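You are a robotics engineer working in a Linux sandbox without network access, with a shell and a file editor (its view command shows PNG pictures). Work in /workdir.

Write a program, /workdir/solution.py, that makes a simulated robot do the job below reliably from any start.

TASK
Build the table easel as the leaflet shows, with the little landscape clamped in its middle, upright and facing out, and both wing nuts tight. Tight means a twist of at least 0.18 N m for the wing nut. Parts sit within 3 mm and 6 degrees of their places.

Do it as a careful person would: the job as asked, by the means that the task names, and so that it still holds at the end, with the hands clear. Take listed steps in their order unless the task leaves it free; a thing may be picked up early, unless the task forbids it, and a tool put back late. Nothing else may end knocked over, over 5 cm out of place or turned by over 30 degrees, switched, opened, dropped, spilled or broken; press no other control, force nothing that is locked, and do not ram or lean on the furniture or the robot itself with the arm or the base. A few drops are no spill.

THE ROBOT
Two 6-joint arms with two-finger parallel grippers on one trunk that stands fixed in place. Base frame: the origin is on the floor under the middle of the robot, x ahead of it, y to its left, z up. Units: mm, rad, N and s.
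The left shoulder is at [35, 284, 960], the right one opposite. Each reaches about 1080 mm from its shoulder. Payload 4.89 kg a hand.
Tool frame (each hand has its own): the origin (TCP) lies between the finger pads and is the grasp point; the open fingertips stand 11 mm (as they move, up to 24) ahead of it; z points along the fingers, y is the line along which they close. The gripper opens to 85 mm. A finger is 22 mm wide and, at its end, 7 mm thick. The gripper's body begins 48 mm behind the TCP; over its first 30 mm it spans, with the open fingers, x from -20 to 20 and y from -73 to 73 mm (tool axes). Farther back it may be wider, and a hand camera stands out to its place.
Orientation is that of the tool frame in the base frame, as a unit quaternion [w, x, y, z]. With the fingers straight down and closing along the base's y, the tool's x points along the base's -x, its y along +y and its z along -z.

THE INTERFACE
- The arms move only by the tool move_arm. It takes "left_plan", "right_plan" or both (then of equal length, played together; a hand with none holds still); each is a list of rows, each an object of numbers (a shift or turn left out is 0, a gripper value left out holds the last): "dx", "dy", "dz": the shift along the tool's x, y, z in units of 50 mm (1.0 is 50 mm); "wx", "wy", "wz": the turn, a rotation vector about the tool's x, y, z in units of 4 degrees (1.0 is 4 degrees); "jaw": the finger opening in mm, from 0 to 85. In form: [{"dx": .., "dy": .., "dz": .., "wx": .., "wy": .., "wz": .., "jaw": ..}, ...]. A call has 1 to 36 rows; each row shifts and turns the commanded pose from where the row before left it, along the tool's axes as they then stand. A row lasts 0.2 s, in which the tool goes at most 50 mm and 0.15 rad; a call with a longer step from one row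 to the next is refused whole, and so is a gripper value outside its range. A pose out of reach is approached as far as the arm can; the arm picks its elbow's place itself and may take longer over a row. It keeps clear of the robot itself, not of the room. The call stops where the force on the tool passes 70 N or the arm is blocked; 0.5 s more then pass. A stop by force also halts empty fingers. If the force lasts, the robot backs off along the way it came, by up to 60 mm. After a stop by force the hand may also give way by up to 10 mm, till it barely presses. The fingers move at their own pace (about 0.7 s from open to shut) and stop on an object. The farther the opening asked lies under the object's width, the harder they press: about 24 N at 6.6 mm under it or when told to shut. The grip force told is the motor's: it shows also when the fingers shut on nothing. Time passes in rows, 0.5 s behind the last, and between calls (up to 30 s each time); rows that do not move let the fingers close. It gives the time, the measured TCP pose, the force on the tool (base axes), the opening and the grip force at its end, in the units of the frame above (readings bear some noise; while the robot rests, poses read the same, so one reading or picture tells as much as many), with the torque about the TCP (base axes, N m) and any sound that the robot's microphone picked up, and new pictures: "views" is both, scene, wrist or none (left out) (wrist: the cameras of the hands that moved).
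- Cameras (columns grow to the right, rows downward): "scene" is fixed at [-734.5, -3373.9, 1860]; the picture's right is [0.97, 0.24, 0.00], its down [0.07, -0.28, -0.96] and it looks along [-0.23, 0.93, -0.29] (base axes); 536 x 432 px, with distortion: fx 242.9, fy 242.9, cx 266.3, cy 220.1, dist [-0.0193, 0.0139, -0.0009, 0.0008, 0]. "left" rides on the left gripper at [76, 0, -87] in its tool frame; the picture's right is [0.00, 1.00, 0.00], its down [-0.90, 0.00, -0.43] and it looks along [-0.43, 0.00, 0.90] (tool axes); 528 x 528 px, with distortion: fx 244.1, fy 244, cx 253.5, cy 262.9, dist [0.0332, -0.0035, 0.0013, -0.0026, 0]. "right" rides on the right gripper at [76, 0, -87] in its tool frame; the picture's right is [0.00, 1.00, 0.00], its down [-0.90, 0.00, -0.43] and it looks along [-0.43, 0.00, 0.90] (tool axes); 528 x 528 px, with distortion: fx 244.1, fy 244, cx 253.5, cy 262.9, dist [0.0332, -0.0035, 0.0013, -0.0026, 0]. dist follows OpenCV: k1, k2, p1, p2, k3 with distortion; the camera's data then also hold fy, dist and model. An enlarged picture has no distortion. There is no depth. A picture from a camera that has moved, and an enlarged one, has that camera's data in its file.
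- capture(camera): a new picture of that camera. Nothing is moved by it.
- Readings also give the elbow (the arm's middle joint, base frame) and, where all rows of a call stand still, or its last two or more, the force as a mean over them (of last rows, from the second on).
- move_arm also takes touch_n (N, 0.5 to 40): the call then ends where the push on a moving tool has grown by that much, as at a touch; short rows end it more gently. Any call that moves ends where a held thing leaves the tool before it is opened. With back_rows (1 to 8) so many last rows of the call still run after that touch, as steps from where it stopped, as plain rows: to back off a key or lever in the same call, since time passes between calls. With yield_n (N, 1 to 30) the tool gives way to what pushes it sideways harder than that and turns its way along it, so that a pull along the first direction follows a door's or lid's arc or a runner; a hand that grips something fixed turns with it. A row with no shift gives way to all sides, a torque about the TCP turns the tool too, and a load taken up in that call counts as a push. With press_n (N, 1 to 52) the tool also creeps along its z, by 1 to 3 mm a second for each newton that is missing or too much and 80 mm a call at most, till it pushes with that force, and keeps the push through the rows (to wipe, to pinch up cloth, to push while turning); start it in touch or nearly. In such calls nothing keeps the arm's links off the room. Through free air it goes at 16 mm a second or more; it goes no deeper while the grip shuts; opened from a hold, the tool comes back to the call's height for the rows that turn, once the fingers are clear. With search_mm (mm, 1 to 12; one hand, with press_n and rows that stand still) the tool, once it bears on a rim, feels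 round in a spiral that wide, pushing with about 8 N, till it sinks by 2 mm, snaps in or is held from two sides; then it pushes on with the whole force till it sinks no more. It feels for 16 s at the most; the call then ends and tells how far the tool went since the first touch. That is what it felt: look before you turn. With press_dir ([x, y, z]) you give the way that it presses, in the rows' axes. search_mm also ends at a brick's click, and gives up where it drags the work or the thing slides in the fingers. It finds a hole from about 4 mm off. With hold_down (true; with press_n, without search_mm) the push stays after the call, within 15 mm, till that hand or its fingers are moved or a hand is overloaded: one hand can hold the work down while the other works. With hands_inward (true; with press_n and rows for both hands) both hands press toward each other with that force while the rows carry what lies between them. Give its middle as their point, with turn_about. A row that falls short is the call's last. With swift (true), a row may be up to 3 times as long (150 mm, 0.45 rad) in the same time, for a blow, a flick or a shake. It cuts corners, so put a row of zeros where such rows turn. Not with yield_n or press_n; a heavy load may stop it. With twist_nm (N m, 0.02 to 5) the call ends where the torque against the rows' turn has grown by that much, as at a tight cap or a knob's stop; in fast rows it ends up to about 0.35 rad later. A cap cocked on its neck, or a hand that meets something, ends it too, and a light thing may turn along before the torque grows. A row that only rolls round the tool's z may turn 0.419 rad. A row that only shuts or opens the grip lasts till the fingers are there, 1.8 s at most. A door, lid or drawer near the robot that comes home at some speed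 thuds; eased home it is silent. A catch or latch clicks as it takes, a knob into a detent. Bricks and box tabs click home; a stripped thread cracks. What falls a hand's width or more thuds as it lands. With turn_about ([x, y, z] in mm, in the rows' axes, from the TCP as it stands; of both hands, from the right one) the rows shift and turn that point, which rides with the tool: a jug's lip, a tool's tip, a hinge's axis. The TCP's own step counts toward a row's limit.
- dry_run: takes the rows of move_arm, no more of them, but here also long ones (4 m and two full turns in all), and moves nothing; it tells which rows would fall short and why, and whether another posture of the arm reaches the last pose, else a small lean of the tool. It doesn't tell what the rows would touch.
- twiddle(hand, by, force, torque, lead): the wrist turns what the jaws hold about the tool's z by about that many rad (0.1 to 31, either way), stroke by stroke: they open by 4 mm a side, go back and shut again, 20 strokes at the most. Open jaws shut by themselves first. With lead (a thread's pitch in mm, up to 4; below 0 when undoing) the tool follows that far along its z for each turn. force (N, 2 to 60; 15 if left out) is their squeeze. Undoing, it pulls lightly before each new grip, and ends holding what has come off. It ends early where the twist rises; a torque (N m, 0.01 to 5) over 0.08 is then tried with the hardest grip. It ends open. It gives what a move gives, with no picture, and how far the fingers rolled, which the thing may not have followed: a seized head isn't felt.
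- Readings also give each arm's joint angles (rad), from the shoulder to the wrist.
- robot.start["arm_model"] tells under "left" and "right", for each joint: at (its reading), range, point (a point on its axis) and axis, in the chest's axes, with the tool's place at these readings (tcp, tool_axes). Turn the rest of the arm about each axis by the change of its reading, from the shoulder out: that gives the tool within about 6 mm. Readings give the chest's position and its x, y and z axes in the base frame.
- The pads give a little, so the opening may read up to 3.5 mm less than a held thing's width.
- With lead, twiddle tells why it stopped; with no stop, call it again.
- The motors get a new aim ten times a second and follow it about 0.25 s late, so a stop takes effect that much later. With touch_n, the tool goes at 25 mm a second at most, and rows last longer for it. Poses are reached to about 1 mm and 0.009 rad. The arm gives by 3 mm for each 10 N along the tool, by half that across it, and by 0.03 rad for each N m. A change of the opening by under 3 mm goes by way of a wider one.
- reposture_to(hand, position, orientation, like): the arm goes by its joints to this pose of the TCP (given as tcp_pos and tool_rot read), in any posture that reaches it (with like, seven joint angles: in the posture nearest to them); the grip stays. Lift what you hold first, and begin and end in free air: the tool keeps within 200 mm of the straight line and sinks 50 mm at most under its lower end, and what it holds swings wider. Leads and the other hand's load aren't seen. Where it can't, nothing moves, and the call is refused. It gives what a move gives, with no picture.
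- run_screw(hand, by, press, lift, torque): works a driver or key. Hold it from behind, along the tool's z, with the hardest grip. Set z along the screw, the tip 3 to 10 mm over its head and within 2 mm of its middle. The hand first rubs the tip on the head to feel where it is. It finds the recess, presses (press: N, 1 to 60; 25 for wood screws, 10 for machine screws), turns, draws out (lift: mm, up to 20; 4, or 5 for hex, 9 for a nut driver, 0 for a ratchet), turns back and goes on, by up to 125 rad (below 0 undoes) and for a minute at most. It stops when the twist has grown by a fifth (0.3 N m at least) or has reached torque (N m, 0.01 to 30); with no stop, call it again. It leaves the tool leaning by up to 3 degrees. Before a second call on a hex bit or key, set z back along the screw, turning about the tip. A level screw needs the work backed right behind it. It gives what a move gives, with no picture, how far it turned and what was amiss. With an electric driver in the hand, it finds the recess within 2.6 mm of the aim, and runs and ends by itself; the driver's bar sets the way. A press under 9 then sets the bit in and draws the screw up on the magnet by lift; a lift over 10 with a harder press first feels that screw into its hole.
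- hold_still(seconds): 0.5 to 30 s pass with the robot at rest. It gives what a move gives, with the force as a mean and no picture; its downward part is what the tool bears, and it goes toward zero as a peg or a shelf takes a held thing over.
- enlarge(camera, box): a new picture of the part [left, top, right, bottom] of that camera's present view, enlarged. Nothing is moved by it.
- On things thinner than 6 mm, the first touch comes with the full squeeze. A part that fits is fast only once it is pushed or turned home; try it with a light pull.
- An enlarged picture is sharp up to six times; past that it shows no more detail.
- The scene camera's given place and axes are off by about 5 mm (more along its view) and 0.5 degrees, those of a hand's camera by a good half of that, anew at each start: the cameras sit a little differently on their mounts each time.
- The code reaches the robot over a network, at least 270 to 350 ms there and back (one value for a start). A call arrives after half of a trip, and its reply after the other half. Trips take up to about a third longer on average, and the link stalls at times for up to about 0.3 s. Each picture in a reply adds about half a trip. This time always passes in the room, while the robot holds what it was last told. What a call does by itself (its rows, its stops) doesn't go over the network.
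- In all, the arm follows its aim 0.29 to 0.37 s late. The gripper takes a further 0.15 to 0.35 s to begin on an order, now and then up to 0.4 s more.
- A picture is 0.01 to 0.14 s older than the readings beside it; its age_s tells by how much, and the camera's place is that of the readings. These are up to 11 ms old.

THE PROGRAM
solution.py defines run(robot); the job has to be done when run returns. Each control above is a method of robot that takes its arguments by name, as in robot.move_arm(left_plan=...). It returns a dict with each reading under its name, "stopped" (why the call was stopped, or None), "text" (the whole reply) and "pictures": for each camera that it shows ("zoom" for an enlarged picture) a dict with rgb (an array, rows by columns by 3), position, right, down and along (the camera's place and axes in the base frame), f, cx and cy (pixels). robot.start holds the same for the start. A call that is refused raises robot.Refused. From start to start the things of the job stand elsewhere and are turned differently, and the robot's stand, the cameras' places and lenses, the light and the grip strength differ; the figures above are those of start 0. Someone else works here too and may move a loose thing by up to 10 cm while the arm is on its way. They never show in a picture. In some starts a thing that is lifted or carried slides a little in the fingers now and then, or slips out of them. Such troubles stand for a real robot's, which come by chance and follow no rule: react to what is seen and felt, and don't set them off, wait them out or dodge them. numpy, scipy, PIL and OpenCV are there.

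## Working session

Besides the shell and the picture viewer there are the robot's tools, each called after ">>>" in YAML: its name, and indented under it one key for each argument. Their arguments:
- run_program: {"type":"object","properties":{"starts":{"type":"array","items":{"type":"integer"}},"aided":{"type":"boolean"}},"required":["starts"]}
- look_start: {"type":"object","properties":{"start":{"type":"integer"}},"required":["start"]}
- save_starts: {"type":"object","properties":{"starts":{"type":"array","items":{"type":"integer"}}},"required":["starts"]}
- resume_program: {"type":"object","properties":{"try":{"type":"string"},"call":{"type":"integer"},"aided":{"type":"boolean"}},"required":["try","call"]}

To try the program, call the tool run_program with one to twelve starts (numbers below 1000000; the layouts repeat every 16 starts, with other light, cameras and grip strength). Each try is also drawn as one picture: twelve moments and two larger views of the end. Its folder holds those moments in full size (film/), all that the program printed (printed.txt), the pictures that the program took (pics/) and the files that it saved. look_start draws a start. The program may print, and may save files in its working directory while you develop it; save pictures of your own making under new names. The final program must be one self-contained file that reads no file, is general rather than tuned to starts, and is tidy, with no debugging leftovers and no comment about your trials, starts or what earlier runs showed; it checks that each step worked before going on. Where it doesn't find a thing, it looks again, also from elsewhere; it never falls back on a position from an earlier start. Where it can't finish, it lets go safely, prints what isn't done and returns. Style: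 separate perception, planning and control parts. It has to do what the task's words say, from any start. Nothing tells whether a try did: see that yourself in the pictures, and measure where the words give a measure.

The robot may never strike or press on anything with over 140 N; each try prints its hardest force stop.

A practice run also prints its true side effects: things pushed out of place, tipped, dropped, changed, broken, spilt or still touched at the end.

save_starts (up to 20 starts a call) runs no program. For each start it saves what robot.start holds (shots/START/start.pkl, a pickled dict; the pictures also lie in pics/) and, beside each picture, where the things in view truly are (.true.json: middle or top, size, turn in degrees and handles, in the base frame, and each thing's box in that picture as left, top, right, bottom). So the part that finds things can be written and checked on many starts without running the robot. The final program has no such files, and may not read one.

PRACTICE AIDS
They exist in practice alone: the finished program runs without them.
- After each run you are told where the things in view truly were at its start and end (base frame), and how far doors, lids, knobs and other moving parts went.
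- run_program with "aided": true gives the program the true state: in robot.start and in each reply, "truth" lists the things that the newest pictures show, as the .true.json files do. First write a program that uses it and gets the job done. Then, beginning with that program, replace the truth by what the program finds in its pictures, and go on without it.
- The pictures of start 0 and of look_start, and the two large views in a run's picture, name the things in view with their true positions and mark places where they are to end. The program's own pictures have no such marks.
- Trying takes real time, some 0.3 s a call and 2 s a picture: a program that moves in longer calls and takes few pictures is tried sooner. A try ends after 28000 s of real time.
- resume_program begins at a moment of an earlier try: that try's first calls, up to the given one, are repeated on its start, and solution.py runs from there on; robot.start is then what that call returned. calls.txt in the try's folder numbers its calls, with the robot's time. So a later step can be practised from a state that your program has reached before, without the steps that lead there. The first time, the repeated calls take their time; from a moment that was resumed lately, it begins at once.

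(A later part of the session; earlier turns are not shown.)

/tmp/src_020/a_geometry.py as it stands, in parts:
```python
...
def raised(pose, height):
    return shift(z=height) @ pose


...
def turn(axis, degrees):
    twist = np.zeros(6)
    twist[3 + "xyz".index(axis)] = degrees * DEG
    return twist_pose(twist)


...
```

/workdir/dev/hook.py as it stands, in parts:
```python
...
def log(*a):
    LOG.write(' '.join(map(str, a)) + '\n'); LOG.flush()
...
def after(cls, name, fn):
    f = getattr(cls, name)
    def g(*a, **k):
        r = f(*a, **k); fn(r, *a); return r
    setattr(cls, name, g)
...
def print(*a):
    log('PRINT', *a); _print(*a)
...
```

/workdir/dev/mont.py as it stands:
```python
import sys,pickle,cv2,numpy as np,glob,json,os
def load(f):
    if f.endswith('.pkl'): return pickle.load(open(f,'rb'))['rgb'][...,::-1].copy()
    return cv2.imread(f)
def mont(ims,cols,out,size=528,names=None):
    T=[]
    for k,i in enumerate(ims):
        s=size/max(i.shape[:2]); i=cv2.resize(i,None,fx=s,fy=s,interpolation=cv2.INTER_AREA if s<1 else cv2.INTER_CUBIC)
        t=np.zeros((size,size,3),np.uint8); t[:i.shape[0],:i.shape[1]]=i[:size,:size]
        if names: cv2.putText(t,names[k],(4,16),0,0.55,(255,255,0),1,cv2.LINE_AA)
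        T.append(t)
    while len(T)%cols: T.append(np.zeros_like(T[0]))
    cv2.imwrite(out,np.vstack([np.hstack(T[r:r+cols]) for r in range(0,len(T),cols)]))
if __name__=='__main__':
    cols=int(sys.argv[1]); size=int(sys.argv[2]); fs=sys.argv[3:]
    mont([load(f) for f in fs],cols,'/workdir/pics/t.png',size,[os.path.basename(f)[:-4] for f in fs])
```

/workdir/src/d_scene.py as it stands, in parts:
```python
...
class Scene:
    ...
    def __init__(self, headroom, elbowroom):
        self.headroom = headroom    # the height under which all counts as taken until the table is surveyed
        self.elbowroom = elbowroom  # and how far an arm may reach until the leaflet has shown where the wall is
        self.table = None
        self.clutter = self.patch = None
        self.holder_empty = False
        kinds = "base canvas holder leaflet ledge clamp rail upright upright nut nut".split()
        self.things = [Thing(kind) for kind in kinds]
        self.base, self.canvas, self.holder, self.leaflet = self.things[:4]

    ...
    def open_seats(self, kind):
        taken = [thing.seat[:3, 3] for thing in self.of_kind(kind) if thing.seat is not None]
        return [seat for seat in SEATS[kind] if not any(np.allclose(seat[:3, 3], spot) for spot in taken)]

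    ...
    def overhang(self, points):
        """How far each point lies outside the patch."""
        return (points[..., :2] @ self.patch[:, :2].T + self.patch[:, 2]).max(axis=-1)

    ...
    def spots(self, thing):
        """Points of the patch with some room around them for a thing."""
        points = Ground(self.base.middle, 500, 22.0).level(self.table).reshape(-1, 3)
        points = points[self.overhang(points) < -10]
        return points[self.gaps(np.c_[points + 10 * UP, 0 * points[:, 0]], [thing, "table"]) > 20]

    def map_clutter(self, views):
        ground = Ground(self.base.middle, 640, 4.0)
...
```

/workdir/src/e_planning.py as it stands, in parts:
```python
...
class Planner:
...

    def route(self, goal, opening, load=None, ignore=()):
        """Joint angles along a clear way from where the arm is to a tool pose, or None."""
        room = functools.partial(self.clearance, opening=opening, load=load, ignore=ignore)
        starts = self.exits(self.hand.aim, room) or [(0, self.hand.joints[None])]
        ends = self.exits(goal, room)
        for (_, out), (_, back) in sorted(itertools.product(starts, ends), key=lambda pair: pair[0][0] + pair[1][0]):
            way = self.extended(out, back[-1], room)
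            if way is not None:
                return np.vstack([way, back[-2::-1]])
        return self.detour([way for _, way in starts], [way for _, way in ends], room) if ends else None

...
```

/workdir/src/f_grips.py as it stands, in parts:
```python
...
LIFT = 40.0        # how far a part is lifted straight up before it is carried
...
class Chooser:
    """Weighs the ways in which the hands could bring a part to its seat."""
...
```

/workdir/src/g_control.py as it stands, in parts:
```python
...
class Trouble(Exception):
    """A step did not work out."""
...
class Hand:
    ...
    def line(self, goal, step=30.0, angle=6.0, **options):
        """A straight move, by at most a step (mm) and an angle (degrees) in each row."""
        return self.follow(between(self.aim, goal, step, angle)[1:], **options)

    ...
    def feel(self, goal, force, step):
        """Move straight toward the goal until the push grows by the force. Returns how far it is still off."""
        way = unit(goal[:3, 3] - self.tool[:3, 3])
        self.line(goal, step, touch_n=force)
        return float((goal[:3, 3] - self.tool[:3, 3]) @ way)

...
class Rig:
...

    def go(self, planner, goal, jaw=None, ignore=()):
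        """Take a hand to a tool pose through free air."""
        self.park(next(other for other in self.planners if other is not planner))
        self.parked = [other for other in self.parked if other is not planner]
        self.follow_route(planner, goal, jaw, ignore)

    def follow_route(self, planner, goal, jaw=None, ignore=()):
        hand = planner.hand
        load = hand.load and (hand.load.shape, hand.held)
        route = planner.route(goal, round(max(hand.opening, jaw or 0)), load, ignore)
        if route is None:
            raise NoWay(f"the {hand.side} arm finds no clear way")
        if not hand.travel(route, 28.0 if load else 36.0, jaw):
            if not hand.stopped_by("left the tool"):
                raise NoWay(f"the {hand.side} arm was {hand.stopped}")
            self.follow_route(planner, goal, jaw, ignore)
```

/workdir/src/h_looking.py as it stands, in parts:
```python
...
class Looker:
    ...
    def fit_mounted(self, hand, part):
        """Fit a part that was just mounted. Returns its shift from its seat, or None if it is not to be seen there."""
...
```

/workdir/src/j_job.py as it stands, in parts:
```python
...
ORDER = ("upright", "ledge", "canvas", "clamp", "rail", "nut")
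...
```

```bash
cd /workdir && cat src/i_nuts.py src/j_job.py; cat dev/hook.py
```

```text
# ======================================================================================
# Control, part 3: turning a wing nut onto its stud.
# ======================================================================================

class Wrench:
    """A hand that points straight down over a stud and turns the nut on it by the hub."""

    OPEN = 54.0        # mm, for the fingers to pass round the wings
    CLEAR = 4.0        # mm from the fingertips down to the nut's foot
    CAUGHT = 5.5       # mm from the nut's foot down to the rail, once the thread has caught
    PRESS = 3.0        # mm by which the hand bears down, so that the easel does not turn along
    RUNNING, TIGHT, ENOUGH = 0.12, 0.24, 0.36    # N m, with room over the 0.18 asked for the noise of the readings

    def __init__(self, hand, seat):
        self.hand, self.seat = hand, seat
        self.axis = seat @ hand.hold.pose    # the tool's pose at the start of its roll, were the nut down
        self.angle, self.height = 0.0, self.CAUGHT

    def roll(self, angle, height, step, jaw=None, **options):
        """Roll to an angle, clockwise from above, and to a height over the axis. Returns whether it got there."""
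        hand, centre = self.hand, raised(self.axis, height)
        offset = pose_twist(inv(centre @ turn("z", self.angle)) @ hand.aim)
        poses = [centre @ turn("z", self.angle + (angle - self.angle) * k) @ twist_pose(offset * (1 - k))
                 for k in np.linspace(0, 1, max(1, math.ceil(abs(angle - self.angle) / step)) + 1)]
        done = hand.follow(poses if jaw else poses[1:], jaw, **options)
        midway = (self.angle + angle) / 2
        self.angle = angle if done else midway + (heading(inv(self.axis) @ hand.aim) - midway + 180) % 360 - 180
        return done

    def tap(self):
        """Come down on the stud. Returns the tool's height at the touch."""
        self.hand.line(raised(self.axis, ENTRY["nut"] + 4))
        self.hand.feel(raised(self.axis, ENTRY["nut"] - 6), 2.0, 1.0)
        return self.hand.tool[2, 3]

    def seek(self, tip):
        """Tap around in a spiral. Returns whether the nut came down lower than it does on the stud's tip."""
        centre = self.axis
        for k in range(1, 13):
            self.hand.line(raised(self.hand.aim, 3.0))
            self.axis = centre @ shift(*apply(turn("z", 137.5 * k), (0.8 * math.sqrt(k), 0, 0)))
            if self.tap() < tip - 0.8:
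                return True
        return False

    def catch(self):
        """Start the nut on its thread, feeling around for the stud if need be. Returns whether it has caught."""
        slack = self.hand.rest(1.0)[2]
        tip = self.tap()
        return self.start(slack) or self.seek(tip) and self.start(slack)

    def start(self, slack):
        """Turn the nut on the stud. Returns whether it then holds against a light pull."""
        hand = self.hand
        self.roll(STROKE, hand.tool[2, 3] - self.axis[2, 3] - 2.0, 15.0)
        self.roll(STROKE, hand.tool[2, 3] - self.axis[2, 3] + 3.0, 15.0)
        if slack - hand.rest(1.0)[2] > 1.2:
            self.roll(STROKE, self.CAUGHT, 15.0)
            return True
        self.roll(STROKE, ENTRY["nut"] + 5, 20.0)
        self.roll(0, ENTRY["nut"] + 5, 20.0)
        return False

    def make_room(self):
        """Near the end of the wrist's roll, go back by half a turn and grip anew."""
        if self.angle > STROKE - 40:
            self.roll(self.angle - 180, self.height, 22.5, self.OPEN)
            if not HUB - 3.5 < self.hand.grip(0.0) < HUB + 8:
                raise Trouble("the nut is not on its stud")

    def run_down(self):
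        """Turn on to the end of the roll, slowly near the rail. Returns whether the twist rose on the way."""
        self.make_room()
        start, near = self.angle, self.height < 1.2
        done = self.roll(STROKE, max(self.height - THREAD_PITCH / 2, 0), 8.0 if near else 20.0, twist_nm=0.2)
        self.height = max(self.height - THREAD_PITCH * (self.angle - start) / 360, 0)
        return not done

    def draw_tight(self):
        """Turn on in small steps while the twist grows. Returns the twist at the end."""
        twists = [0.0]
        for _ in range(8):
            self.make_room()
            self.roll(self.angle + 5, self.height - self.PRESS, 2.5)
            twists.append(self.hand.torque[2])
            if twists[-1] < self.RUNNING or len(twists) > 2 and twists[-1] > self.ENOUGH:
                break
        return np.mean(twists[-2:])

    def tighten(self):
        """Run a nut that has caught down its stud, and draw it tight."""
        self.axis[:3, 3] = self.seat[:3, 3] + (self.CLEAR + fingertip_reach(HUB)) * UP
        if not any(self.run_down() and self.draw_tight() > self.TIGHT for _ in range(26)):
            raise Trouble("the nut does not get tight")


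# ======================================================================================
# Control, part 4: the steps of the job.
# ======================================================================================

ORDER = ("upright", "ledge", "canvas", "clamp", "rail", "nut")
BEARS_ON = {"upright": (), "ledge": ("upright",), "canvas": ("ledge",), "clamp": ("upright", "canvas"),
            "rail": ("upright", "clamp"), "nut": ("upright", "rail")}
NUDGES = ((0, 0), (0, 0), (0, -1), (1, 0), (0, 1), (-1, 0))    # mm along the seat's x and y, try after try


class Builder:
    """Takes the parts up and mounts them, in the leaflet's order."""

    ROUNDS = 14      # carries allowed for one part
    SETBACKS = 5     # and how many of them may go wrong

    def __init__(self, robot):
        self.rig = Rig(robot)
        self.scene = self.rig.scene
        self.looker = Looker(self.rig)
        self.chooser = Chooser(self.scene, self.rig.planners)

    def holder(self):
        """The planner of the hand that holds a part, or None."""
        return next((planner for planner in self.rig.planners if planner.hand.load), None)

    def approach(self, thing, carry):
        """Bring the open hand to stand before the thing. Returns whether it still lies as was planned for."""
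        planner, grip = carry.planner, carry.grip
        self.rig.go(planner, thing.pose @ grip.pose @ shift(z=-STANDOFF), grip.opening)
        return (self.looker.check_loose(planner, thing)
                and self.chooser.pick_cost(planner, thing, thing.pose, grip) < math.inf)

    def grasp(self, thing, hand, grip):
        """Close the hand on the thing before which it stands."""
        tool, before = thing.pose @ grip.pose, hand.aim
        hand.line(between(before, tool, 9.0, 180)[1])
        if hand.feel(tool, 5.0, 4.0) > 4.0 or not grip.width - 4.5 < hand.grip(0.0) < grip.width + 2.0:
            hand.grip(grip.opening)
            hand.line(before, 8.0)
            raise Trouble(f"the fingers missed the {thing.kind}")
        along = (inv(hand.tool) @ thing.pose - inv(grip.pose))[:3, 3]
        hand.load, hand.hold = thing, grip._replace(pose=grip.pose @ shift(-along[0], 0, -along[2]), width=hand.opening)
        thing.pose = thing.seat = None
        self.scene.holder_empty |= thing is self.scene.canvas

    def release(self, planner):
        """Open the hand and take it off its part."""
        hand, thing = planner.hand, planner.hand.load
        thing.pose, hand.load = hand.tool @ hand.held, None
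        hand.grip(hand.hold.opening)
        hand.line(self.chooser.retreat(planner, thing, hand.aim, hand.hold.opening)[1], 8.0)

    def fetch(self, kind):
        """Take up the next part of a kind. Returns what to do with it, or None if things lie otherwise by now."""
        for thing in self.scene.of_kind(kind):
            if thing.pose is None:
                self.looker.relocate(self.rig.surveyor(), thing, self.scene.base.middle)
                return None
        thing, carry = self.chooser.next_carry(kind)
        if carry is None:
            self.looker.relocate(self.rig.surveyor(), thing, thing.middle)
            raise Trouble(f"no hand can get at the {kind}")
        hand = carry.planner.hand
        if not hand.calibrated:
            self.looker.calibrate(carry.planner)
        if not self.approach(thing, carry):
            return None
        self.grasp(thing, hand, carry.grip)
        hand.line(raised(hand.aim, LIFT), 8.0)
        return carry

    def set_down(self, carry):
        """Put the held part on the table."""
        planner, hand = carry.planner, carry.planner.hand
        thing = hand.load
        self.rig.go(planner, raised(carry.goal, LIFT) @ hand.hold.pose)
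        self.looker.fit_load(hand, [hand.picture()])
        if hand.feel(raised(carry.goal, 5) @ hand.hold.pose, 3.0, 5.0) < 2.5:
            hand.feel(raised(carry.goal, -8) @ hand.hold.pose, 2.5, 1.0)
        self.release(planner)
        self.scene.put(thing, carry.goal)
        self.looker.check_loose(planner, thing)

    def sight(self, planner, seat):
        """Look at the held part and at where it is to go. Returns the pose that it should end in."""
        hand, kind = planner.hand, planner.hand.load.kind
        entry = raised(self.scene.base.pose @ seat, ENTRY[kind])
        corners = hand.load.shape.corners[hand.load.shape.corners[:, 2] < 31]
        points = np.vstack([apply(hand.tool @ hand.held, corners), apply(entry, corners)])
        views = [hand.picture(), hand.close_up(points, 25.0)]
        if self.looker.fit_load(hand, views) < 0.4 and kind != "canvas":
            raise Askew(f"the {kind} does not sit in the fingers as it should")
        if self.looker.fit_easel(hand, views, BEARS_ON[kind]) < 0.4:
            self.looker.relocate_easel(planner)
            raise Trouble("the easel was not where it had been")
        return self.scene.seat_pose(kind, seat, entry[:3, 3] if kind == "nut" else views[0].eye)

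    def enter(self, hand, tools):
        """Feel the held part through these tool poses, from the first on. Returns whether it went in."""
        if hand.load.kind != "upright":
            return hand.follow(through(tools, 1.0, 2.0)[1:], touch_n=3.0) and hand.force[2] < 3
        deeper = 4.0 - hand.feel(raised(tools[1], -4.0), 2.0, 0.7)
        tools = [hand.aim] + [raised(tool, -deeper) for tool in tools[2:]]
        return hand.follow(through(tools, 2.5, 2.0), touch_n=10.0) and hand.force[2] < 3

    def lower(self, hand, goal):
        """Take a part that has entered down to its seat. Returns whether it got there."""
        for nudge in NUDGES:
            tool = goal @ shift(*nudge) @ hand.hold.pose
            if hand.tool[2, 3] > tool[2, 3] + 7:
                hand.feel(raised(tool, 4), 8.0, 3.0)
            if hand.tool[2, 3] < tool[2, 3] + 7:
                hand.feel(raised(tool, -5), 5.0, 1.0)
            height = hand.tool[2, 3] - tool[2, 3]
            if height < 2.8:
                return True
            hand.line(raised(tool, height + 3), 3.0)
        return False

    def withdraw(self, hand, goal):
        """Draw a part straight up off the easel. Returns False, with the part pushed back, if the easel clings to it."""
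        tool = goal @ hand.hold.pose
        depth = ENTRY[hand.load.kind] + tool[2, 3] - hand.tool[2, 3]
        clear = raised(hand.aim, max(depth, 0) + 5)
        if depth < 5:
            hand.line(clear, 5.0)
            return True
        if hand.feel(clear, 4.0, 3.0) < 3 and hand.rest()[2] > -3.0:
            return True
        hand.feel(raised(tool, -5), 12.0, 2.0)
        return False

    def insert(self, carry):
        """Bring the held part into its seat, or else back to where it is clear of the easel."""
        planner, hand, seat = carry.planner, carry.planner.hand, carry.seat
        kind = hand.load.kind
        stages = entry_stages(kind, seat)
        self.rig.go(planner, self.scene.base.pose @ seat @ stages[0] @ hand.hold.pose)
        for nudge in NUDGES:
            goal = self.sight(planner, seat)
            tools = [goal @ shift(*nudge) @ stage @ hand.hold.pose for stage in stages]
            hand.line(tools[1], 10.0)
            if kind == "nut":
                wrench = Wrench(hand, goal @ shift(*nudge))
                if wrench.catch():
                    return self.fasten(hand, wrench, seat)
            elif self.enter(hand, tools[1:]) and self.lower(hand, goal) or not self.withdraw(hand, goal):
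                return self.leave(planner, goal, seat)
            hand.line(tools[0], 6.0, 3.0)
        raise Trouble(f"the {kind} does not go in")

    def leave(self, planner, goal, seat):
        """Let go of a part in its seat and see how it sits there; grip it again and put it right if need be."""
        hand, part, grip = planner.hand, planner.hand.load, planner.hand.hold
        for tries_left in (2, 1, 0):
            self.release(planner)
            part.pose, part.seat = goal, seat
            off = self.looker.fit_mounted(hand, part)
            if off is None:
                part.seat = None
                return self.looker.relocate(planner, part, goal[:3, 3])
            if off[2] < 2.0 and (part.kind != "canvas" or abs(off[0]) < 1.5) or not tries_left:
                return None
            goal = self.scene.seat_pose(part.kind, seat, goal[:3, 3])
            self.grasp(part, hand, grip)
            if part.kind == "canvas":
                hand.line(raised(hand.aim, 3.0))
                hand.line(raised(goal, max(off[2], 0) + 3.0) @ hand.hold.pose, 3.0)
            self.lower(hand, goal)

    def fasten(self, hand, wrench, seat):
        """Tighten a nut that has caught, and take the hand off it."""
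        nut, hand.load = hand.load, None
        try:
            wrench.tighten()
        finally:
            hand.grip(wrench.OPEN)
            hand.line(raised(hand.aim, STANDOFF), 8.0)
        nut.pose, nut.seat = wrench.seat @ turn("z", -wrench.angle), seat
        self.looker.fit_mounted(hand, nut)

    def recover(self, planner):
        """Find the part that has slipped out of a hand."""
        hand = planner.hand
        thing, hand.load = hand.load, None
        hand.grip(hand.hold.opening)
        self.looker.relocate(planner, thing, (hand.tool @ hand.held)[:3, 3])

    def advance(self, kind, may_mount):
        """One carry of a part of this kind: into a seat, or to a better place on the table."""
        try:
            carry = self.chooser.onward(self.holder(), may_mount) if self.holder() else self.fetch(kind)
            if carry and carry.seat is None:
                self.set_down(carry)
            elif carry:
                self.insert(carry)
        except Slipped as trouble:
            print(trouble)
            self.recover(self.holder())

    def mount(self, kind):
        """Bring one more part of a kind into a free seat."""
        open_seats, setbacks, may_mount = len(self.scene.open_seats(kind)), 0, True
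        for _ in range(self.ROUNDS):
            try:
                self.advance(kind, may_mount)
            except Trouble as trouble:
                print(trouble)
                setbacks += 1
                may_mount = setbacks % 2 == 1 and not isinstance(trouble, Askew)
            if len(self.scene.open_seats(kind)) < open_seats:
                return
            if setbacks > self.SETBACKS:
                break
        raise Trouble(f"the {kind} could not be mounted")

    def build(self):
        self.looker.survey()
        self.scene.face_from_leaflet()
        for kind in ORDER:
            while self.scene.open_seats(kind):
                self.mount(kind)

    def stand_down(self):
        """Put down what is still held, and take the hands away."""
        if self.holder():
            self.advance(self.holder().hand.load.kind, False)
        for planner in self.rig.planners:
            self.rig.park(planner)


def run(robot):
    builder = Builder(robot)
    for step in builder.build, builder.stand_down:
        try:
            step()
        except (Trouble, robot.Refused) as trouble:
            print(trouble)
    missing = [kind for kind in ORDER for _ in builder.scene.open_seats(kind)]
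    print("Not mounted: " + ", ".join(missing) if missing else "The easel is built.")


# ---------------- dev hook ----------------
import pickle, json, time, os, traceback
np.set_printoptions(precision=1, suppress=True, linewidth=170)
CFG = json.load(open('/workdir/dev/cfg.json'))
LOG = open('log.txt', 'w')
def log(*a):
    LOG.write(' '.join(map(str, a)) + '\n'); LOG.flush()
class Spy:
    def __init__(self, robot):
        self.r, self.n, self.start, self.Refused, self.truth, self.t = robot, 0, robot.start, robot.Refused, {}, 0
    def __getattr__(self, name):
        def call(**kw):
            reply = getattr(self.r, name)(**kw); self.n += 1
            side = 'left' if 'left_plan' in kw or kw.get('camera') == 'left' else 'right'
            if name == 'hold_still': side = getattr(self, 'side', 'right')
            self.side = side
            o = {k: (len(v) if k.endswith('plan') else v) for k, v in kw.items()}
            jaws = [r['jaw'] for k, v in kw.items() if k.endswith('plan') for r in v if 'jaw' in r]
            g = lambda k: np.array(reply.get(side + '_' + k, np.nan))
            self.t = reply.get('t', self.t)
            if name not in ("capture","enlarge"): log(f'  #{self.n} t{self.t:.0f} {name} {o} {jaws or ""} tcp', g('tcp_pos'), 'F', g('ft_force'), 'T', g('ft_torque') * 100, 'gap', g('finger_gap'), (reply['stopped'] or '').replace('the force on the tool changed by as much as was asked; the commanded pose now lies on the row\'s line, as far along as the tool got','TOUCH').replace('the torque grew by the amount asked; the commanded pose is now the measured one','TWIST'), ' '.join(l for l in reply['text'].split('\n') if 'sound' in l.lower() or 'heard' in l.lower()))
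            x = {k: v for k, v in reply.items() if k not in self.start and 'allow' not in k and 'mean force' not in k and k not in ('taken', 'truth') and 'as was asked' not in str(v) and 'amount asked' not in str(v) and k != 'heard'}
            if x: log('     EXTRA', x)
            if reply.get('truth'): self.truth = reply['truth']
            return reply
        return call
SPY = None; BUILDER = None
NAMES = {'base': 'easel base', 'upright': 'easel upright', 'ledge': 'dark easel ledge', 'canvas': 'little landscape', 'clamp': 'pale easel clamp', 'rail': 'head rail', 'nut': 'wing nut', 'leaflet': 'leaflet'}
def peek(hand, *kinds):
    hand.picture()
    for t in SPY.truth:
        if t['name'] in [NAMES[k] for k in kinds] and (t['name'] != 'wing nut' or np.linalg.norm(t['centre'] - hand.tool[:3, 3]) < 60): log('      truth', t['name'].split()[-1], t['centre'], 'yaw', t['yaw'], 'tilt', t['tilt'], 'foot', t['foot_top_z'][0])
def kind_of(shape): return next(k for k, v in SHAPES.items() if v is shape)
_fit = fit_pose; FITS = []; QUIET = [0]
def fit_pose(shape, guess, views, freedom, blockers=(), search=True):
    pose = _fit(shape, guess, views, freedom, blockers, search)
    if not QUIET[0]:
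        k = kind_of(shape); mid = apply(pose, (shape.low + shape.high) / 2)
        T = [t for t in SPY.truth if t['name'] == NAMES.get(k)]
        t = min(T, key=lambda t: np.linalg.norm(t['centre'] - mid)) if T else None
        log(f'    fit {k} moved', pose_twist(inv(guess) @ pose) * [1, 1, 1, 57.3, 57.3, 57.3], 'agree %.2f' % agreement(shape, pose, views, blockers), *(('vs truth', mid - t['centre'], 'yaw %.1f' % ((heading(pose) - t['yaw'] + 90) % 180 - 90), 'tilt %.1f/%s' % (lean(pose), t['tilt'])) if t else ()))
        for i, v in enumerate(views):
            if not hasattr(v, 'im'): v.im = np.asarray(v.lens['rgb'])[..., ::-1].copy(); v.name = 'ov/%03d_%d.jpg' % (SPY.n, i)
            e = Edges(shape, pose, v, blockers)
            if len(e.points):
                for p, o, s in zip(e.pixels, *e.match(1.5)):
                    cv2.circle(v.im, tuple(np.rint(p * 16).astype(int)), 12, (0, 255, 0) if abs(o) < 1.8 * e.slack and s > .2 else (0, 0, 255), -1, cv2.LINE_AA, 4)
            cv2.imwrite(v.name.replace('/', '_'), v.im)
        if CFG.get('keep'):
            FITS.append(dict(n=SPY.n, kind=k, guess=guess, pose=pose, freedom=freedom, search=search, blockers=[(kind_of(s), p) for s, p in blockers], truth=t,
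                             views=[(v.lens, v.mount.given, v.mount.correction, v.mount.table_colour, v.opening) for v in views]))
    return pose
def wrap(cls, name, quiet=False, show=lambda r: ''):
    f = getattr(cls, name)
    def g(*a, **k):
        t0 = time.process_time(); QUIET[0] += quiet
        if not quiet and QUIET[0] == 0: log(f'> {name}', *[x.kind for x in a if isinstance(x, Thing)], *[x for x in a if isinstance(x, str)])
        try: r = f(*a, **k)
        finally: QUIET[0] -= quiet
        if quiet and QUIET[0] == 0: log(f'< {name} cpu {time.process_time() - t0:.0f}', show(r))
        return r
    setattr(cls, name, g)
def show_carry(r):
    thing, c = r
    return c and f'{thing.kind} {c.planner.hand.side} cost {c.cost:.1f} slant {pose_slant(thing.pose @ c.grip.pose):.0f} open {c.grip.opening} ' + ('RELAY %s' % c.goal[:3, 3] if c.seat is None else '')
wrap(Looker, 'find_base', True); wrap(Looker, 'calibrate', True); wrap(Scene, 'find', True, lambda r: [t.kind for t in r]); wrap(Chooser, 'next_carry', True, show_carry)
for n, f in list(vars(Builder).items()):
    if callable(f) and n not in ('__init__', 'holder', 'build', 'fetch', 'advance'): wrap(Builder, n)
wrap(Looker, 'relocate'); wrap(Looker, 'relocate_easel')
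_vinit = View.__init__
def vinit(self, picture, mount, opening): _vinit(self, picture, mount, opening); self.opening = opening
View.__init__ = vinit
def save_state(b):
    sc = b.scene
    st = dict(scene={k: getattr(sc, k) for k in ('headroom', 'table', 'clutter', 'patch', 'holder_empty')}, things=[{k: v for k, v in vars(t).items() if k != 'shape'} for t in sc.things], centre=b.rig.centre,
              parked=[b.rig.planners.index(p) for p in b.rig.parked],
              hands=[dict(hand={k: (v and tuple(v) if k == 'hold' else v) for k, v in vars(p.hand).items() if k not in ('robot', 'arm', 'mount', 'load')}, mount=vars(p.hand.mount), load=p.hand.load and sc.things.index(p.hand.load)) for p in b.rig.planners],
              start={k: v for k, v in SPY.start.items()})
    try: pickle.dump(st, open('state_%d.pkl' % SPY.n, 'wb')); log('STATE', SPY.n)
    except Exception as e: log('NOSTATE', e)
def load_state(robot, f):
    st = pickle.load(open(f, 'rb')); now = robot.start; robot.start = st['start']; b = Builder(robot); sc = b.scene
    vars(sc).update(st['scene']); b.rig.centre = st['centre']; b.rig.parked = [b.rig.planners[i] for i in st['parked']]
    for t, d in zip(sc.things, st['things']): vars(t).update(d)
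    for p, d in zip(b.rig.planners, st['hands']):
        vars(p.hand).update(d['hand']); p.hand.hold = p.hand.hold and Grip(*p.hand.hold); 't' in now and p.hand.take_readings(now); vars(p.hand.mount).update(d['mount']); p.hand.load = None if d['load'] is None else sc.things[d['load']]
    robot.n = int(f.split('_')[-1][:-4]); b.looker.survey = lambda: None; sc.face_from_leaflet = lambda: None
    return b
_mount = Builder.mount
def mount(self, *a):
    save_state(self); return _mount(self, *a)
Builder.mount = mount
def after(cls, name, fn):
    f = getattr(cls, name)
    def g(*a, **k):
        r = f(*a, **k); fn(r, *a); return r
    setattr(cls, name, g)
after(Looker, 'fit_mounted', lambda r, s, hand, part: (log('   OFF', part.kind, r), [log('      truth', t['name'].split()[-1], t['centre'], 'yaw', t['yaw'], 'tilt', t['tilt'], 'foot', t['foot_top_z'][0]) for t in SPY.truth if t['name'] in (NAMES['base'], NAMES[part.kind])]))
after(Wrench, 'draw_tight', lambda r, s: log('   TWIST %.2f' % r))
after(Scene, 'put', lambda r, s, th, pose: QUIET[0] and log('    put', th.kind, th.middle, 'yaw %.0f lean %.0f' % (heading(pose), lean(pose))))
_rec = Builder.recover
def recover(self, planner):
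    peek(planner.hand, planner.hand.load.kind); return _rec(self, planner)
Builder.recover = recover
_print = print
def print(*a):
    log('PRINT', *a); _print(*a)
_run = run
def run(robot):
    global SPY, Builder
    SPY = Spy(robot); t0 = time.time()
    b = load_state(SPY, CFG['state']) if CFG.get('state') else Builder(SPY)
    try:
        if CFG.get('script'): exec(open(CFG['script']).read(), dict(globals(), b=b, robot=SPY))
        else: Builder = lambda robot: b; _run(SPY)
    except Exception: log(traceback.format_exc()[-900:]); print(traceback.format_exc().split('\n')[-2])
    save_state(b)
    if FITS: pickle.dump(FITS, open('fits.pkl', 'wb'))
    print('calls', SPY.n, 'cpu', round(time.process_time()), 'real', round(time.time() - t0))
```

View /workdir/start0/pics/000_right.png

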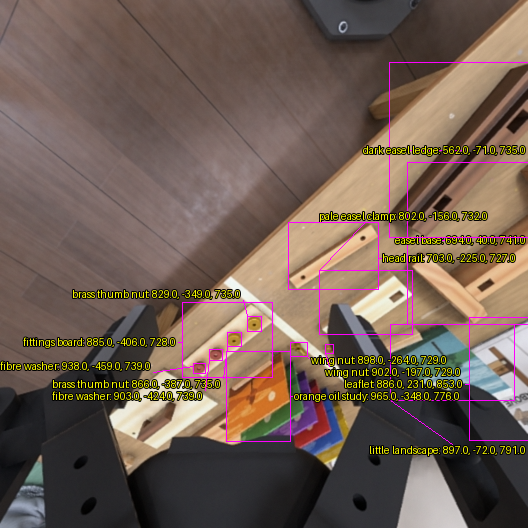

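```bash
cd /workdir && cat lg.sh dev/lib.py dev/e7.py dev/smoke.py; ls runs/024_start2 | head -20; ls runs/024_start2/pics | head; grep -h "TWIST [0-9]" runs/024*/log.txt | head -20
```

```text
#!/bin/bash
# show the log of a run (default: the newest)
cd /workdir/runs; d=${1:-$(ls | tail -1)}; [ -d $d ] || d=$(ls -d $d* | head -1); cut -c1-${W:-190} $d/log.txt | grep -v -E "> sight|> release" | sed "s/move_arm {'right_plan': /R /; s/move_arm {'left_plan': /L /; s/stopped in row \([0-9]*\) (\(right\|left\) hand)/row\1/; s/  */ /g; s/\[ /[/g; s/'//g"
import sys, glob, json, pickle, time
sys.path.insert(0,'/workdir/dev')
from mont import mont
for f in sorted(glob.glob('/workdir/src/*.py')): exec(compile(open(f).read(),f,'exec'))
np.set_printoptions(precision=2,suppress=True,linewidth=160)
def truth_of(s):
    th={}
    for c in ['left','right','scene']:
        for t in json.load(open(f'/workdir/shots/{s%16}/pics/000_{c}.true.json'))['things']: th[(t['name'],tuple(t['centre']))]=t
    return list(th.values())
def draw(shape,pose,view,blockers=(),im=None):
    im=np.asarray(view.lens['rgb'])[...,::-1].copy() if im is None else im
    e=Edges(shape,pose,view,blockers)
    if len(e.points)==0: return im
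    o,s=e.match(1.5)
    for p,oo,ss in zip(e.pixels,o,s):
        cv2.circle(im,tuple(np.rint(p*16).astype(int)),14,(0,255,0) if abs(oo)<1.8*e.slack and ss>.2 else (0,0,255),-1,cv2.LINE_AA,4)
    return im
def load_survey(s):
    d=pickle.load(open(f'/workdir/data/s{s}.pkl','rb')); st=d['start']; side=d['main']
    m=Mount(pose_from_axes(st['arm_model'][side]['tool_axes'],st[side+'_tcp_pos']),st['pictures'][side])
    return d,m,[View(p,m,85) for p in d['wide']],[View(p,m,85) for p in d['zoom']]
def load_fits(run):
    F=pickle.load(open(f'/workdir/runs/{run}/fits.pkl','rb')); cache={}
    for f in F:
        vs=[]
        for lens,given,corr,col,op in f['views']:
            if id(lens) not in cache:
                m=Mount.__new__(Mount); m.given,m.correction,m.table_colour,m.lens=given,corr,col,lens
                cache[id(lens)]=View(lens,m,op)
            vs.append(cache[id(lens)])
        f['views']=vs; f['shape']=SHAPES[f['kind']]; f['blockers']=[(SHAPES[k],p) for k,p in f['blockers']]
    return F
class FakeRobot: pass
def offline_state(f):
    st = pickle.load(open(f, 'rb')); robot=FakeRobot(); robot.start = st['start']; b = Builder(robot); sc = b.scene
    vars(sc).update(st['scene']); b.rig.centre = st['centre']; b.rig.parked = [b.rig.planners[i] for i in st['parked']]
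    for t, d in zip(sc.things, st['things']): vars(t).update(d)
    for p, d in zip(b.rig.planners, st['hands']):
        vars(p.hand).update(d['hand']); p.hand.hold = Grip(*p.hand.hold) if isinstance(p.hand.hold,tuple) else None; vars(p.hand.mount).update(d['mount']); p.hand.load = None if d['load'] is None else sc.things[d['load']]
    return b
from PIL import Image
def run_views(run, b, lo=1, hi=10**6, zoom=False):
    out=[]
    for f in sorted(glob.glob(f'/workdir/runs/{run}/pics/*.png')):
        n,cam=f.split('/')[-1][:-4].split('_')[:2]
        if not lo<=int(n)<=hi or cam not in ('left','right'): continue
        j=json.load(open(f[:-4]+'.json')); j['rgb']=np.array(Image.open(f).convert('RGB'))
        hand=b.rig.planners[cam=='right'].hand
        j={**hand.mount.lens, **j}
        v=View(j,hand.mount,85); v.n=int(n); out.append(v)
    return out
b.looker.survey(); b.scene.face_from_leaflet(); sc = b.scene; sc.holder_empty = False
rng = np.random.default_rng(int(abs(b.rig.centre[0] * 10)))
def truth(th):
    return [t for t in robot.truth if t['name'] == NAMES[th.kind]]
def drop(th, h):
    picks = [p for p in b.chooser.picks(th) if p.planner.hand.calibrated]
    if not picks: log('RESULT no pick', th.kind); return False
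    c = picks[0]; pl, hand = c.planner, c.planner.hand
    for _ in range(3):
        if b.approach(th, c): break
    b.grasp(th, hand, c.grip); start = hand.tool @ hand.held
    try:
        hand.line(raised(hand.aim, 40), 8.0)
        places = [p for p in b.chooser.free_places(th, 40) if b.chooser.pick_cost(pl, th, p, hand.hold) < 1e9]
        places.sort(key=lambda p: sc.overhang(p[:3, 3]) - sc.gaps(np.r_[p[:3, 3] + 10 * UP, 0][None], [th, 'table'])[0])
        b.rig.go(pl, raised(places[0], h) @ hand.hold.pose)
        at = hand.tool @ hand.held; hand.load = None
        side = apply(hand.aim, (0, 0, 0)) + np.r_[unit(rng.normal(size=2)) * 25, 0]
        if h > 50: hand.follow([hand.aim] + between(hand.aim, shift(*(side - hand.aim[:3, 3])) @ hand.aim, 13, 5)[1:], jaw=c.grip.width + 5)
        else: hand.grip(c.grip.width + 5)
    except Slipped:
        at = start; hand.load = None; log('RESULT real slip')
    hand.grip(c.grip.opening); hand.rest(1.0)
    views = b.looker.look_over(pl, np.r_[at[:2, 3], sc.table], 2)
    ts = sorted(truth(th), key=lambda t: np.linalg.norm(np.array(t['centre'][:2]) - at[:2, 3]))
    log('RESULT', th.kind, h, 'call', robot.n, 'from', at[:3, 3], ts and {k: v for k, v in ts[0].items() if k not in ('name', 'box')})
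    save_state(b)
    return not sc.find([th], views, np.r_[at[:2, 3], sc.table], 200) and abs(ts[0]['tilt']) < 5
for th, hs in ((sc.of_kind('nut')[0], (40, 40, 100, 100, 200, 200)), (sc.of_kind('nut')[1], (200, 100, 200, 100)), (sc.of_kind('rail')[0], (100, 220, 220)), (sc.of_kind('clamp')[0], (100, 220, 220)), (sc.of_kind('ledge')[0], (100, 250)), (sc.canvas, (40, 40, 100, 100))):
    for h in hs:
        try:
            if not drop(th, h): break
        except (Trouble, IndexError) as e:
            log('RESULT trouble', th.kind, e); break
    if any(p.hand.load for p in b.rig.planners): break
# kinematic stub: catches plain errors in the first calls
import pickle, runpy, os, numpy as np
from scipy.spatial.transform import Rotation as R
os.makedirs('/tmp/smoke', exist_ok=True); os.chdir('/tmp/smoke')
class Robot:
    class Refused(Exception): pass
    def __init__(s): s.start = pickle.load(open('/workdir/shots/0/start.pkl', 'rb')); s.n = 0
    def __getattr__(s, name):
        def f(**k):
            s.n += 1
            if s.n > 3: raise s.Refused('stub')
            return dict(s.start, stopped=None, text='')
        return f
runpy.run_path('/workdir/solution.py')['run'](Robot())
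calls.txt
film
film.png
fits.pkl
log.txt
ov_044_0.jpg
ov_051_0.jpg
ov_051_1.jpg
ov_059_0.jpg
ov_061_0.jpg
ov_067_0.jpg
ov_071_0.jpg
ov_075_0.jpg
ov_075_1.jpg
ov_078_0.jpg
ov_086_0.jpg
ov_086_1.jpg
ov_094_0.jpg
ov_098_0.jpg
ov_106_0.jpg
000_left.json
000_left.png
000_right.json
000_right.png
000_scene.json
000_scene.png
004_right.json
004_right.png
007_right.json
007_right.png
   TWIST 0.31
   TWIST 0.35
   TWIST 0.12
   TWIST 0.32
   TWIST 0.38
   TWIST 0.40
   TWIST 0.36
   TWIST 0.35
   TWIST 0.36
```

```bash
cd /workdir && python3 - <<'E'
import re
def sub(f,a,b,n=1):
    s=open(f).read(); assert s.count(a)>=1,(f,a); open(f,'w').write(s.replace(a,b) if n==0 else s.replace(a,b,n))
g='src/g_control.py'
sub(g,'def go(self, planner, goal, jaw=None, ignore=()):','def go(self, planner, goal, jaw=None):')
sub(g,'self.follow_route(planner, goal, jaw, ignore)','self.follow_route(planner, goal, jaw)',0)
sub(g,'def follow_route(self, planner, goal, jaw=None, ignore=()):','def follow_route(self, planner, goal, jaw=None):')
sub(g,'round(max(hand.opening, jaw or 0)), load, ignore)','round(max(hand.opening, jaw or 0)), load)')
e='src/e_planning.py'
sub(e,'def route(self, goal, opening, load=None, ignore=()):','def route(self, goal, opening, load=None):')
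sub(e,'opening=opening, load=load, ignore=ignore)','opening=opening, load=load)')
j='src/j_job.py'
sub(j,'''        if hand.feel(raised(carry.goal, 5) @ hand.hold.pose, 3.0, 5.0) < 2.5:
            hand.feel(raised(carry.goal, -8) @ hand.hold.pose, 2.5, 1.0)
''','''        if hand.feel(raised(carry.goal, 5) @ hand.hold.pose, 3.0, 5.0) > 2.5:
            self.scene.uneven.append(carry.goal[:3, 3])
            hand.line(raised(carry.goal, LIFT) @ hand.hold.pose, 8.0)
            raise Trouble(f"something lies where the {thing.kind} was to be put")
        hand.feel(raised(carry.goal, -8) @ hand.hold.pose, 2.5, 1.0)
''')
sub(j,'''        nut.pose, nut.seat = wrench.seat @ turn("z", -wrench.angle), seat
        self.looker.fit_mounted(hand, nut)
''','''        nut.pose, nut.seat = wrench.seat @ turn("z", -wrench.angle), seat
        if wrench.height > 3.0:
            self.faults.append("a nut has jammed above the rail")
''')
sub(j,'''            if off[2] < 2.0 and (part.kind != "canvas" or abs(off[0]) < 1.5) or not tries_left:
                return None
''','''            if off[2] < 2.0 and (part.kind != "canvas" or abs(off[0]) < 1.5):
                return None
            if not tries_left:
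                return self.faults.append(f"the {part.kind} does not sit quite in its place")
''')
sub(j,'''        self.chooser = Chooser(self.scene, self.rig.planners)
''','''        self.chooser = Chooser(self.scene, self.rig.planners)
        self.faults = []
''')
sub(j,'''    missing = [kind for kind in ORDER for _ in builder.scene.open_seats(kind)]
    print("Not mounted: " + ", ".join(missing) if missing else "The easel is built.")
''','''    faults = builder.faults + [f"{kind} not mounted" for kind in ORDER for _ in builder.scene.open_seats(kind)]
    print("Not done: " + "; ".join(faults) if faults else "The easel is built.")
''')
d='src/d_scene.py'
sub(d,'''        self.clutter = self.patch = None
''','''        self.clutter = self.patch = None
        self.uneven = []            # points of the table where a part would not lie flat
''')
sub(d,'''        points = points[self.overhang(points) < -10]
''','''        points = points[self.overhang(points) < -10]
        for spot in self.uneven:
            points = points[np.linalg.norm(points - spot, axis=1) > 70]
''')
h='dev/hook.py'
sub(h,"after(Wrench, 'draw_tight', lambda r, s: log('   TWIST %.2f' % r))","after(Wrench, 'draw_tight', lambda r, s: log('   TWIST %.2f height %.1f' % (r, s.height)))")
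E
./mk.sh '{}' && python3 dev/smoke.py; df -h /workdir | tail -1; du -sh runs
```

```text
the left arm was short of its aim
the left arm was short of its aim
Not done: upright not mounted; upright not mounted; ledge not mounted; canvas not mounted; clamp not mounted; rail not mounted; nut not mounted; nut not mounted
calls 2 cpu 2 real 0
/dev/vda        252G  3.5G   78G   5% /
1.8G	runs
```

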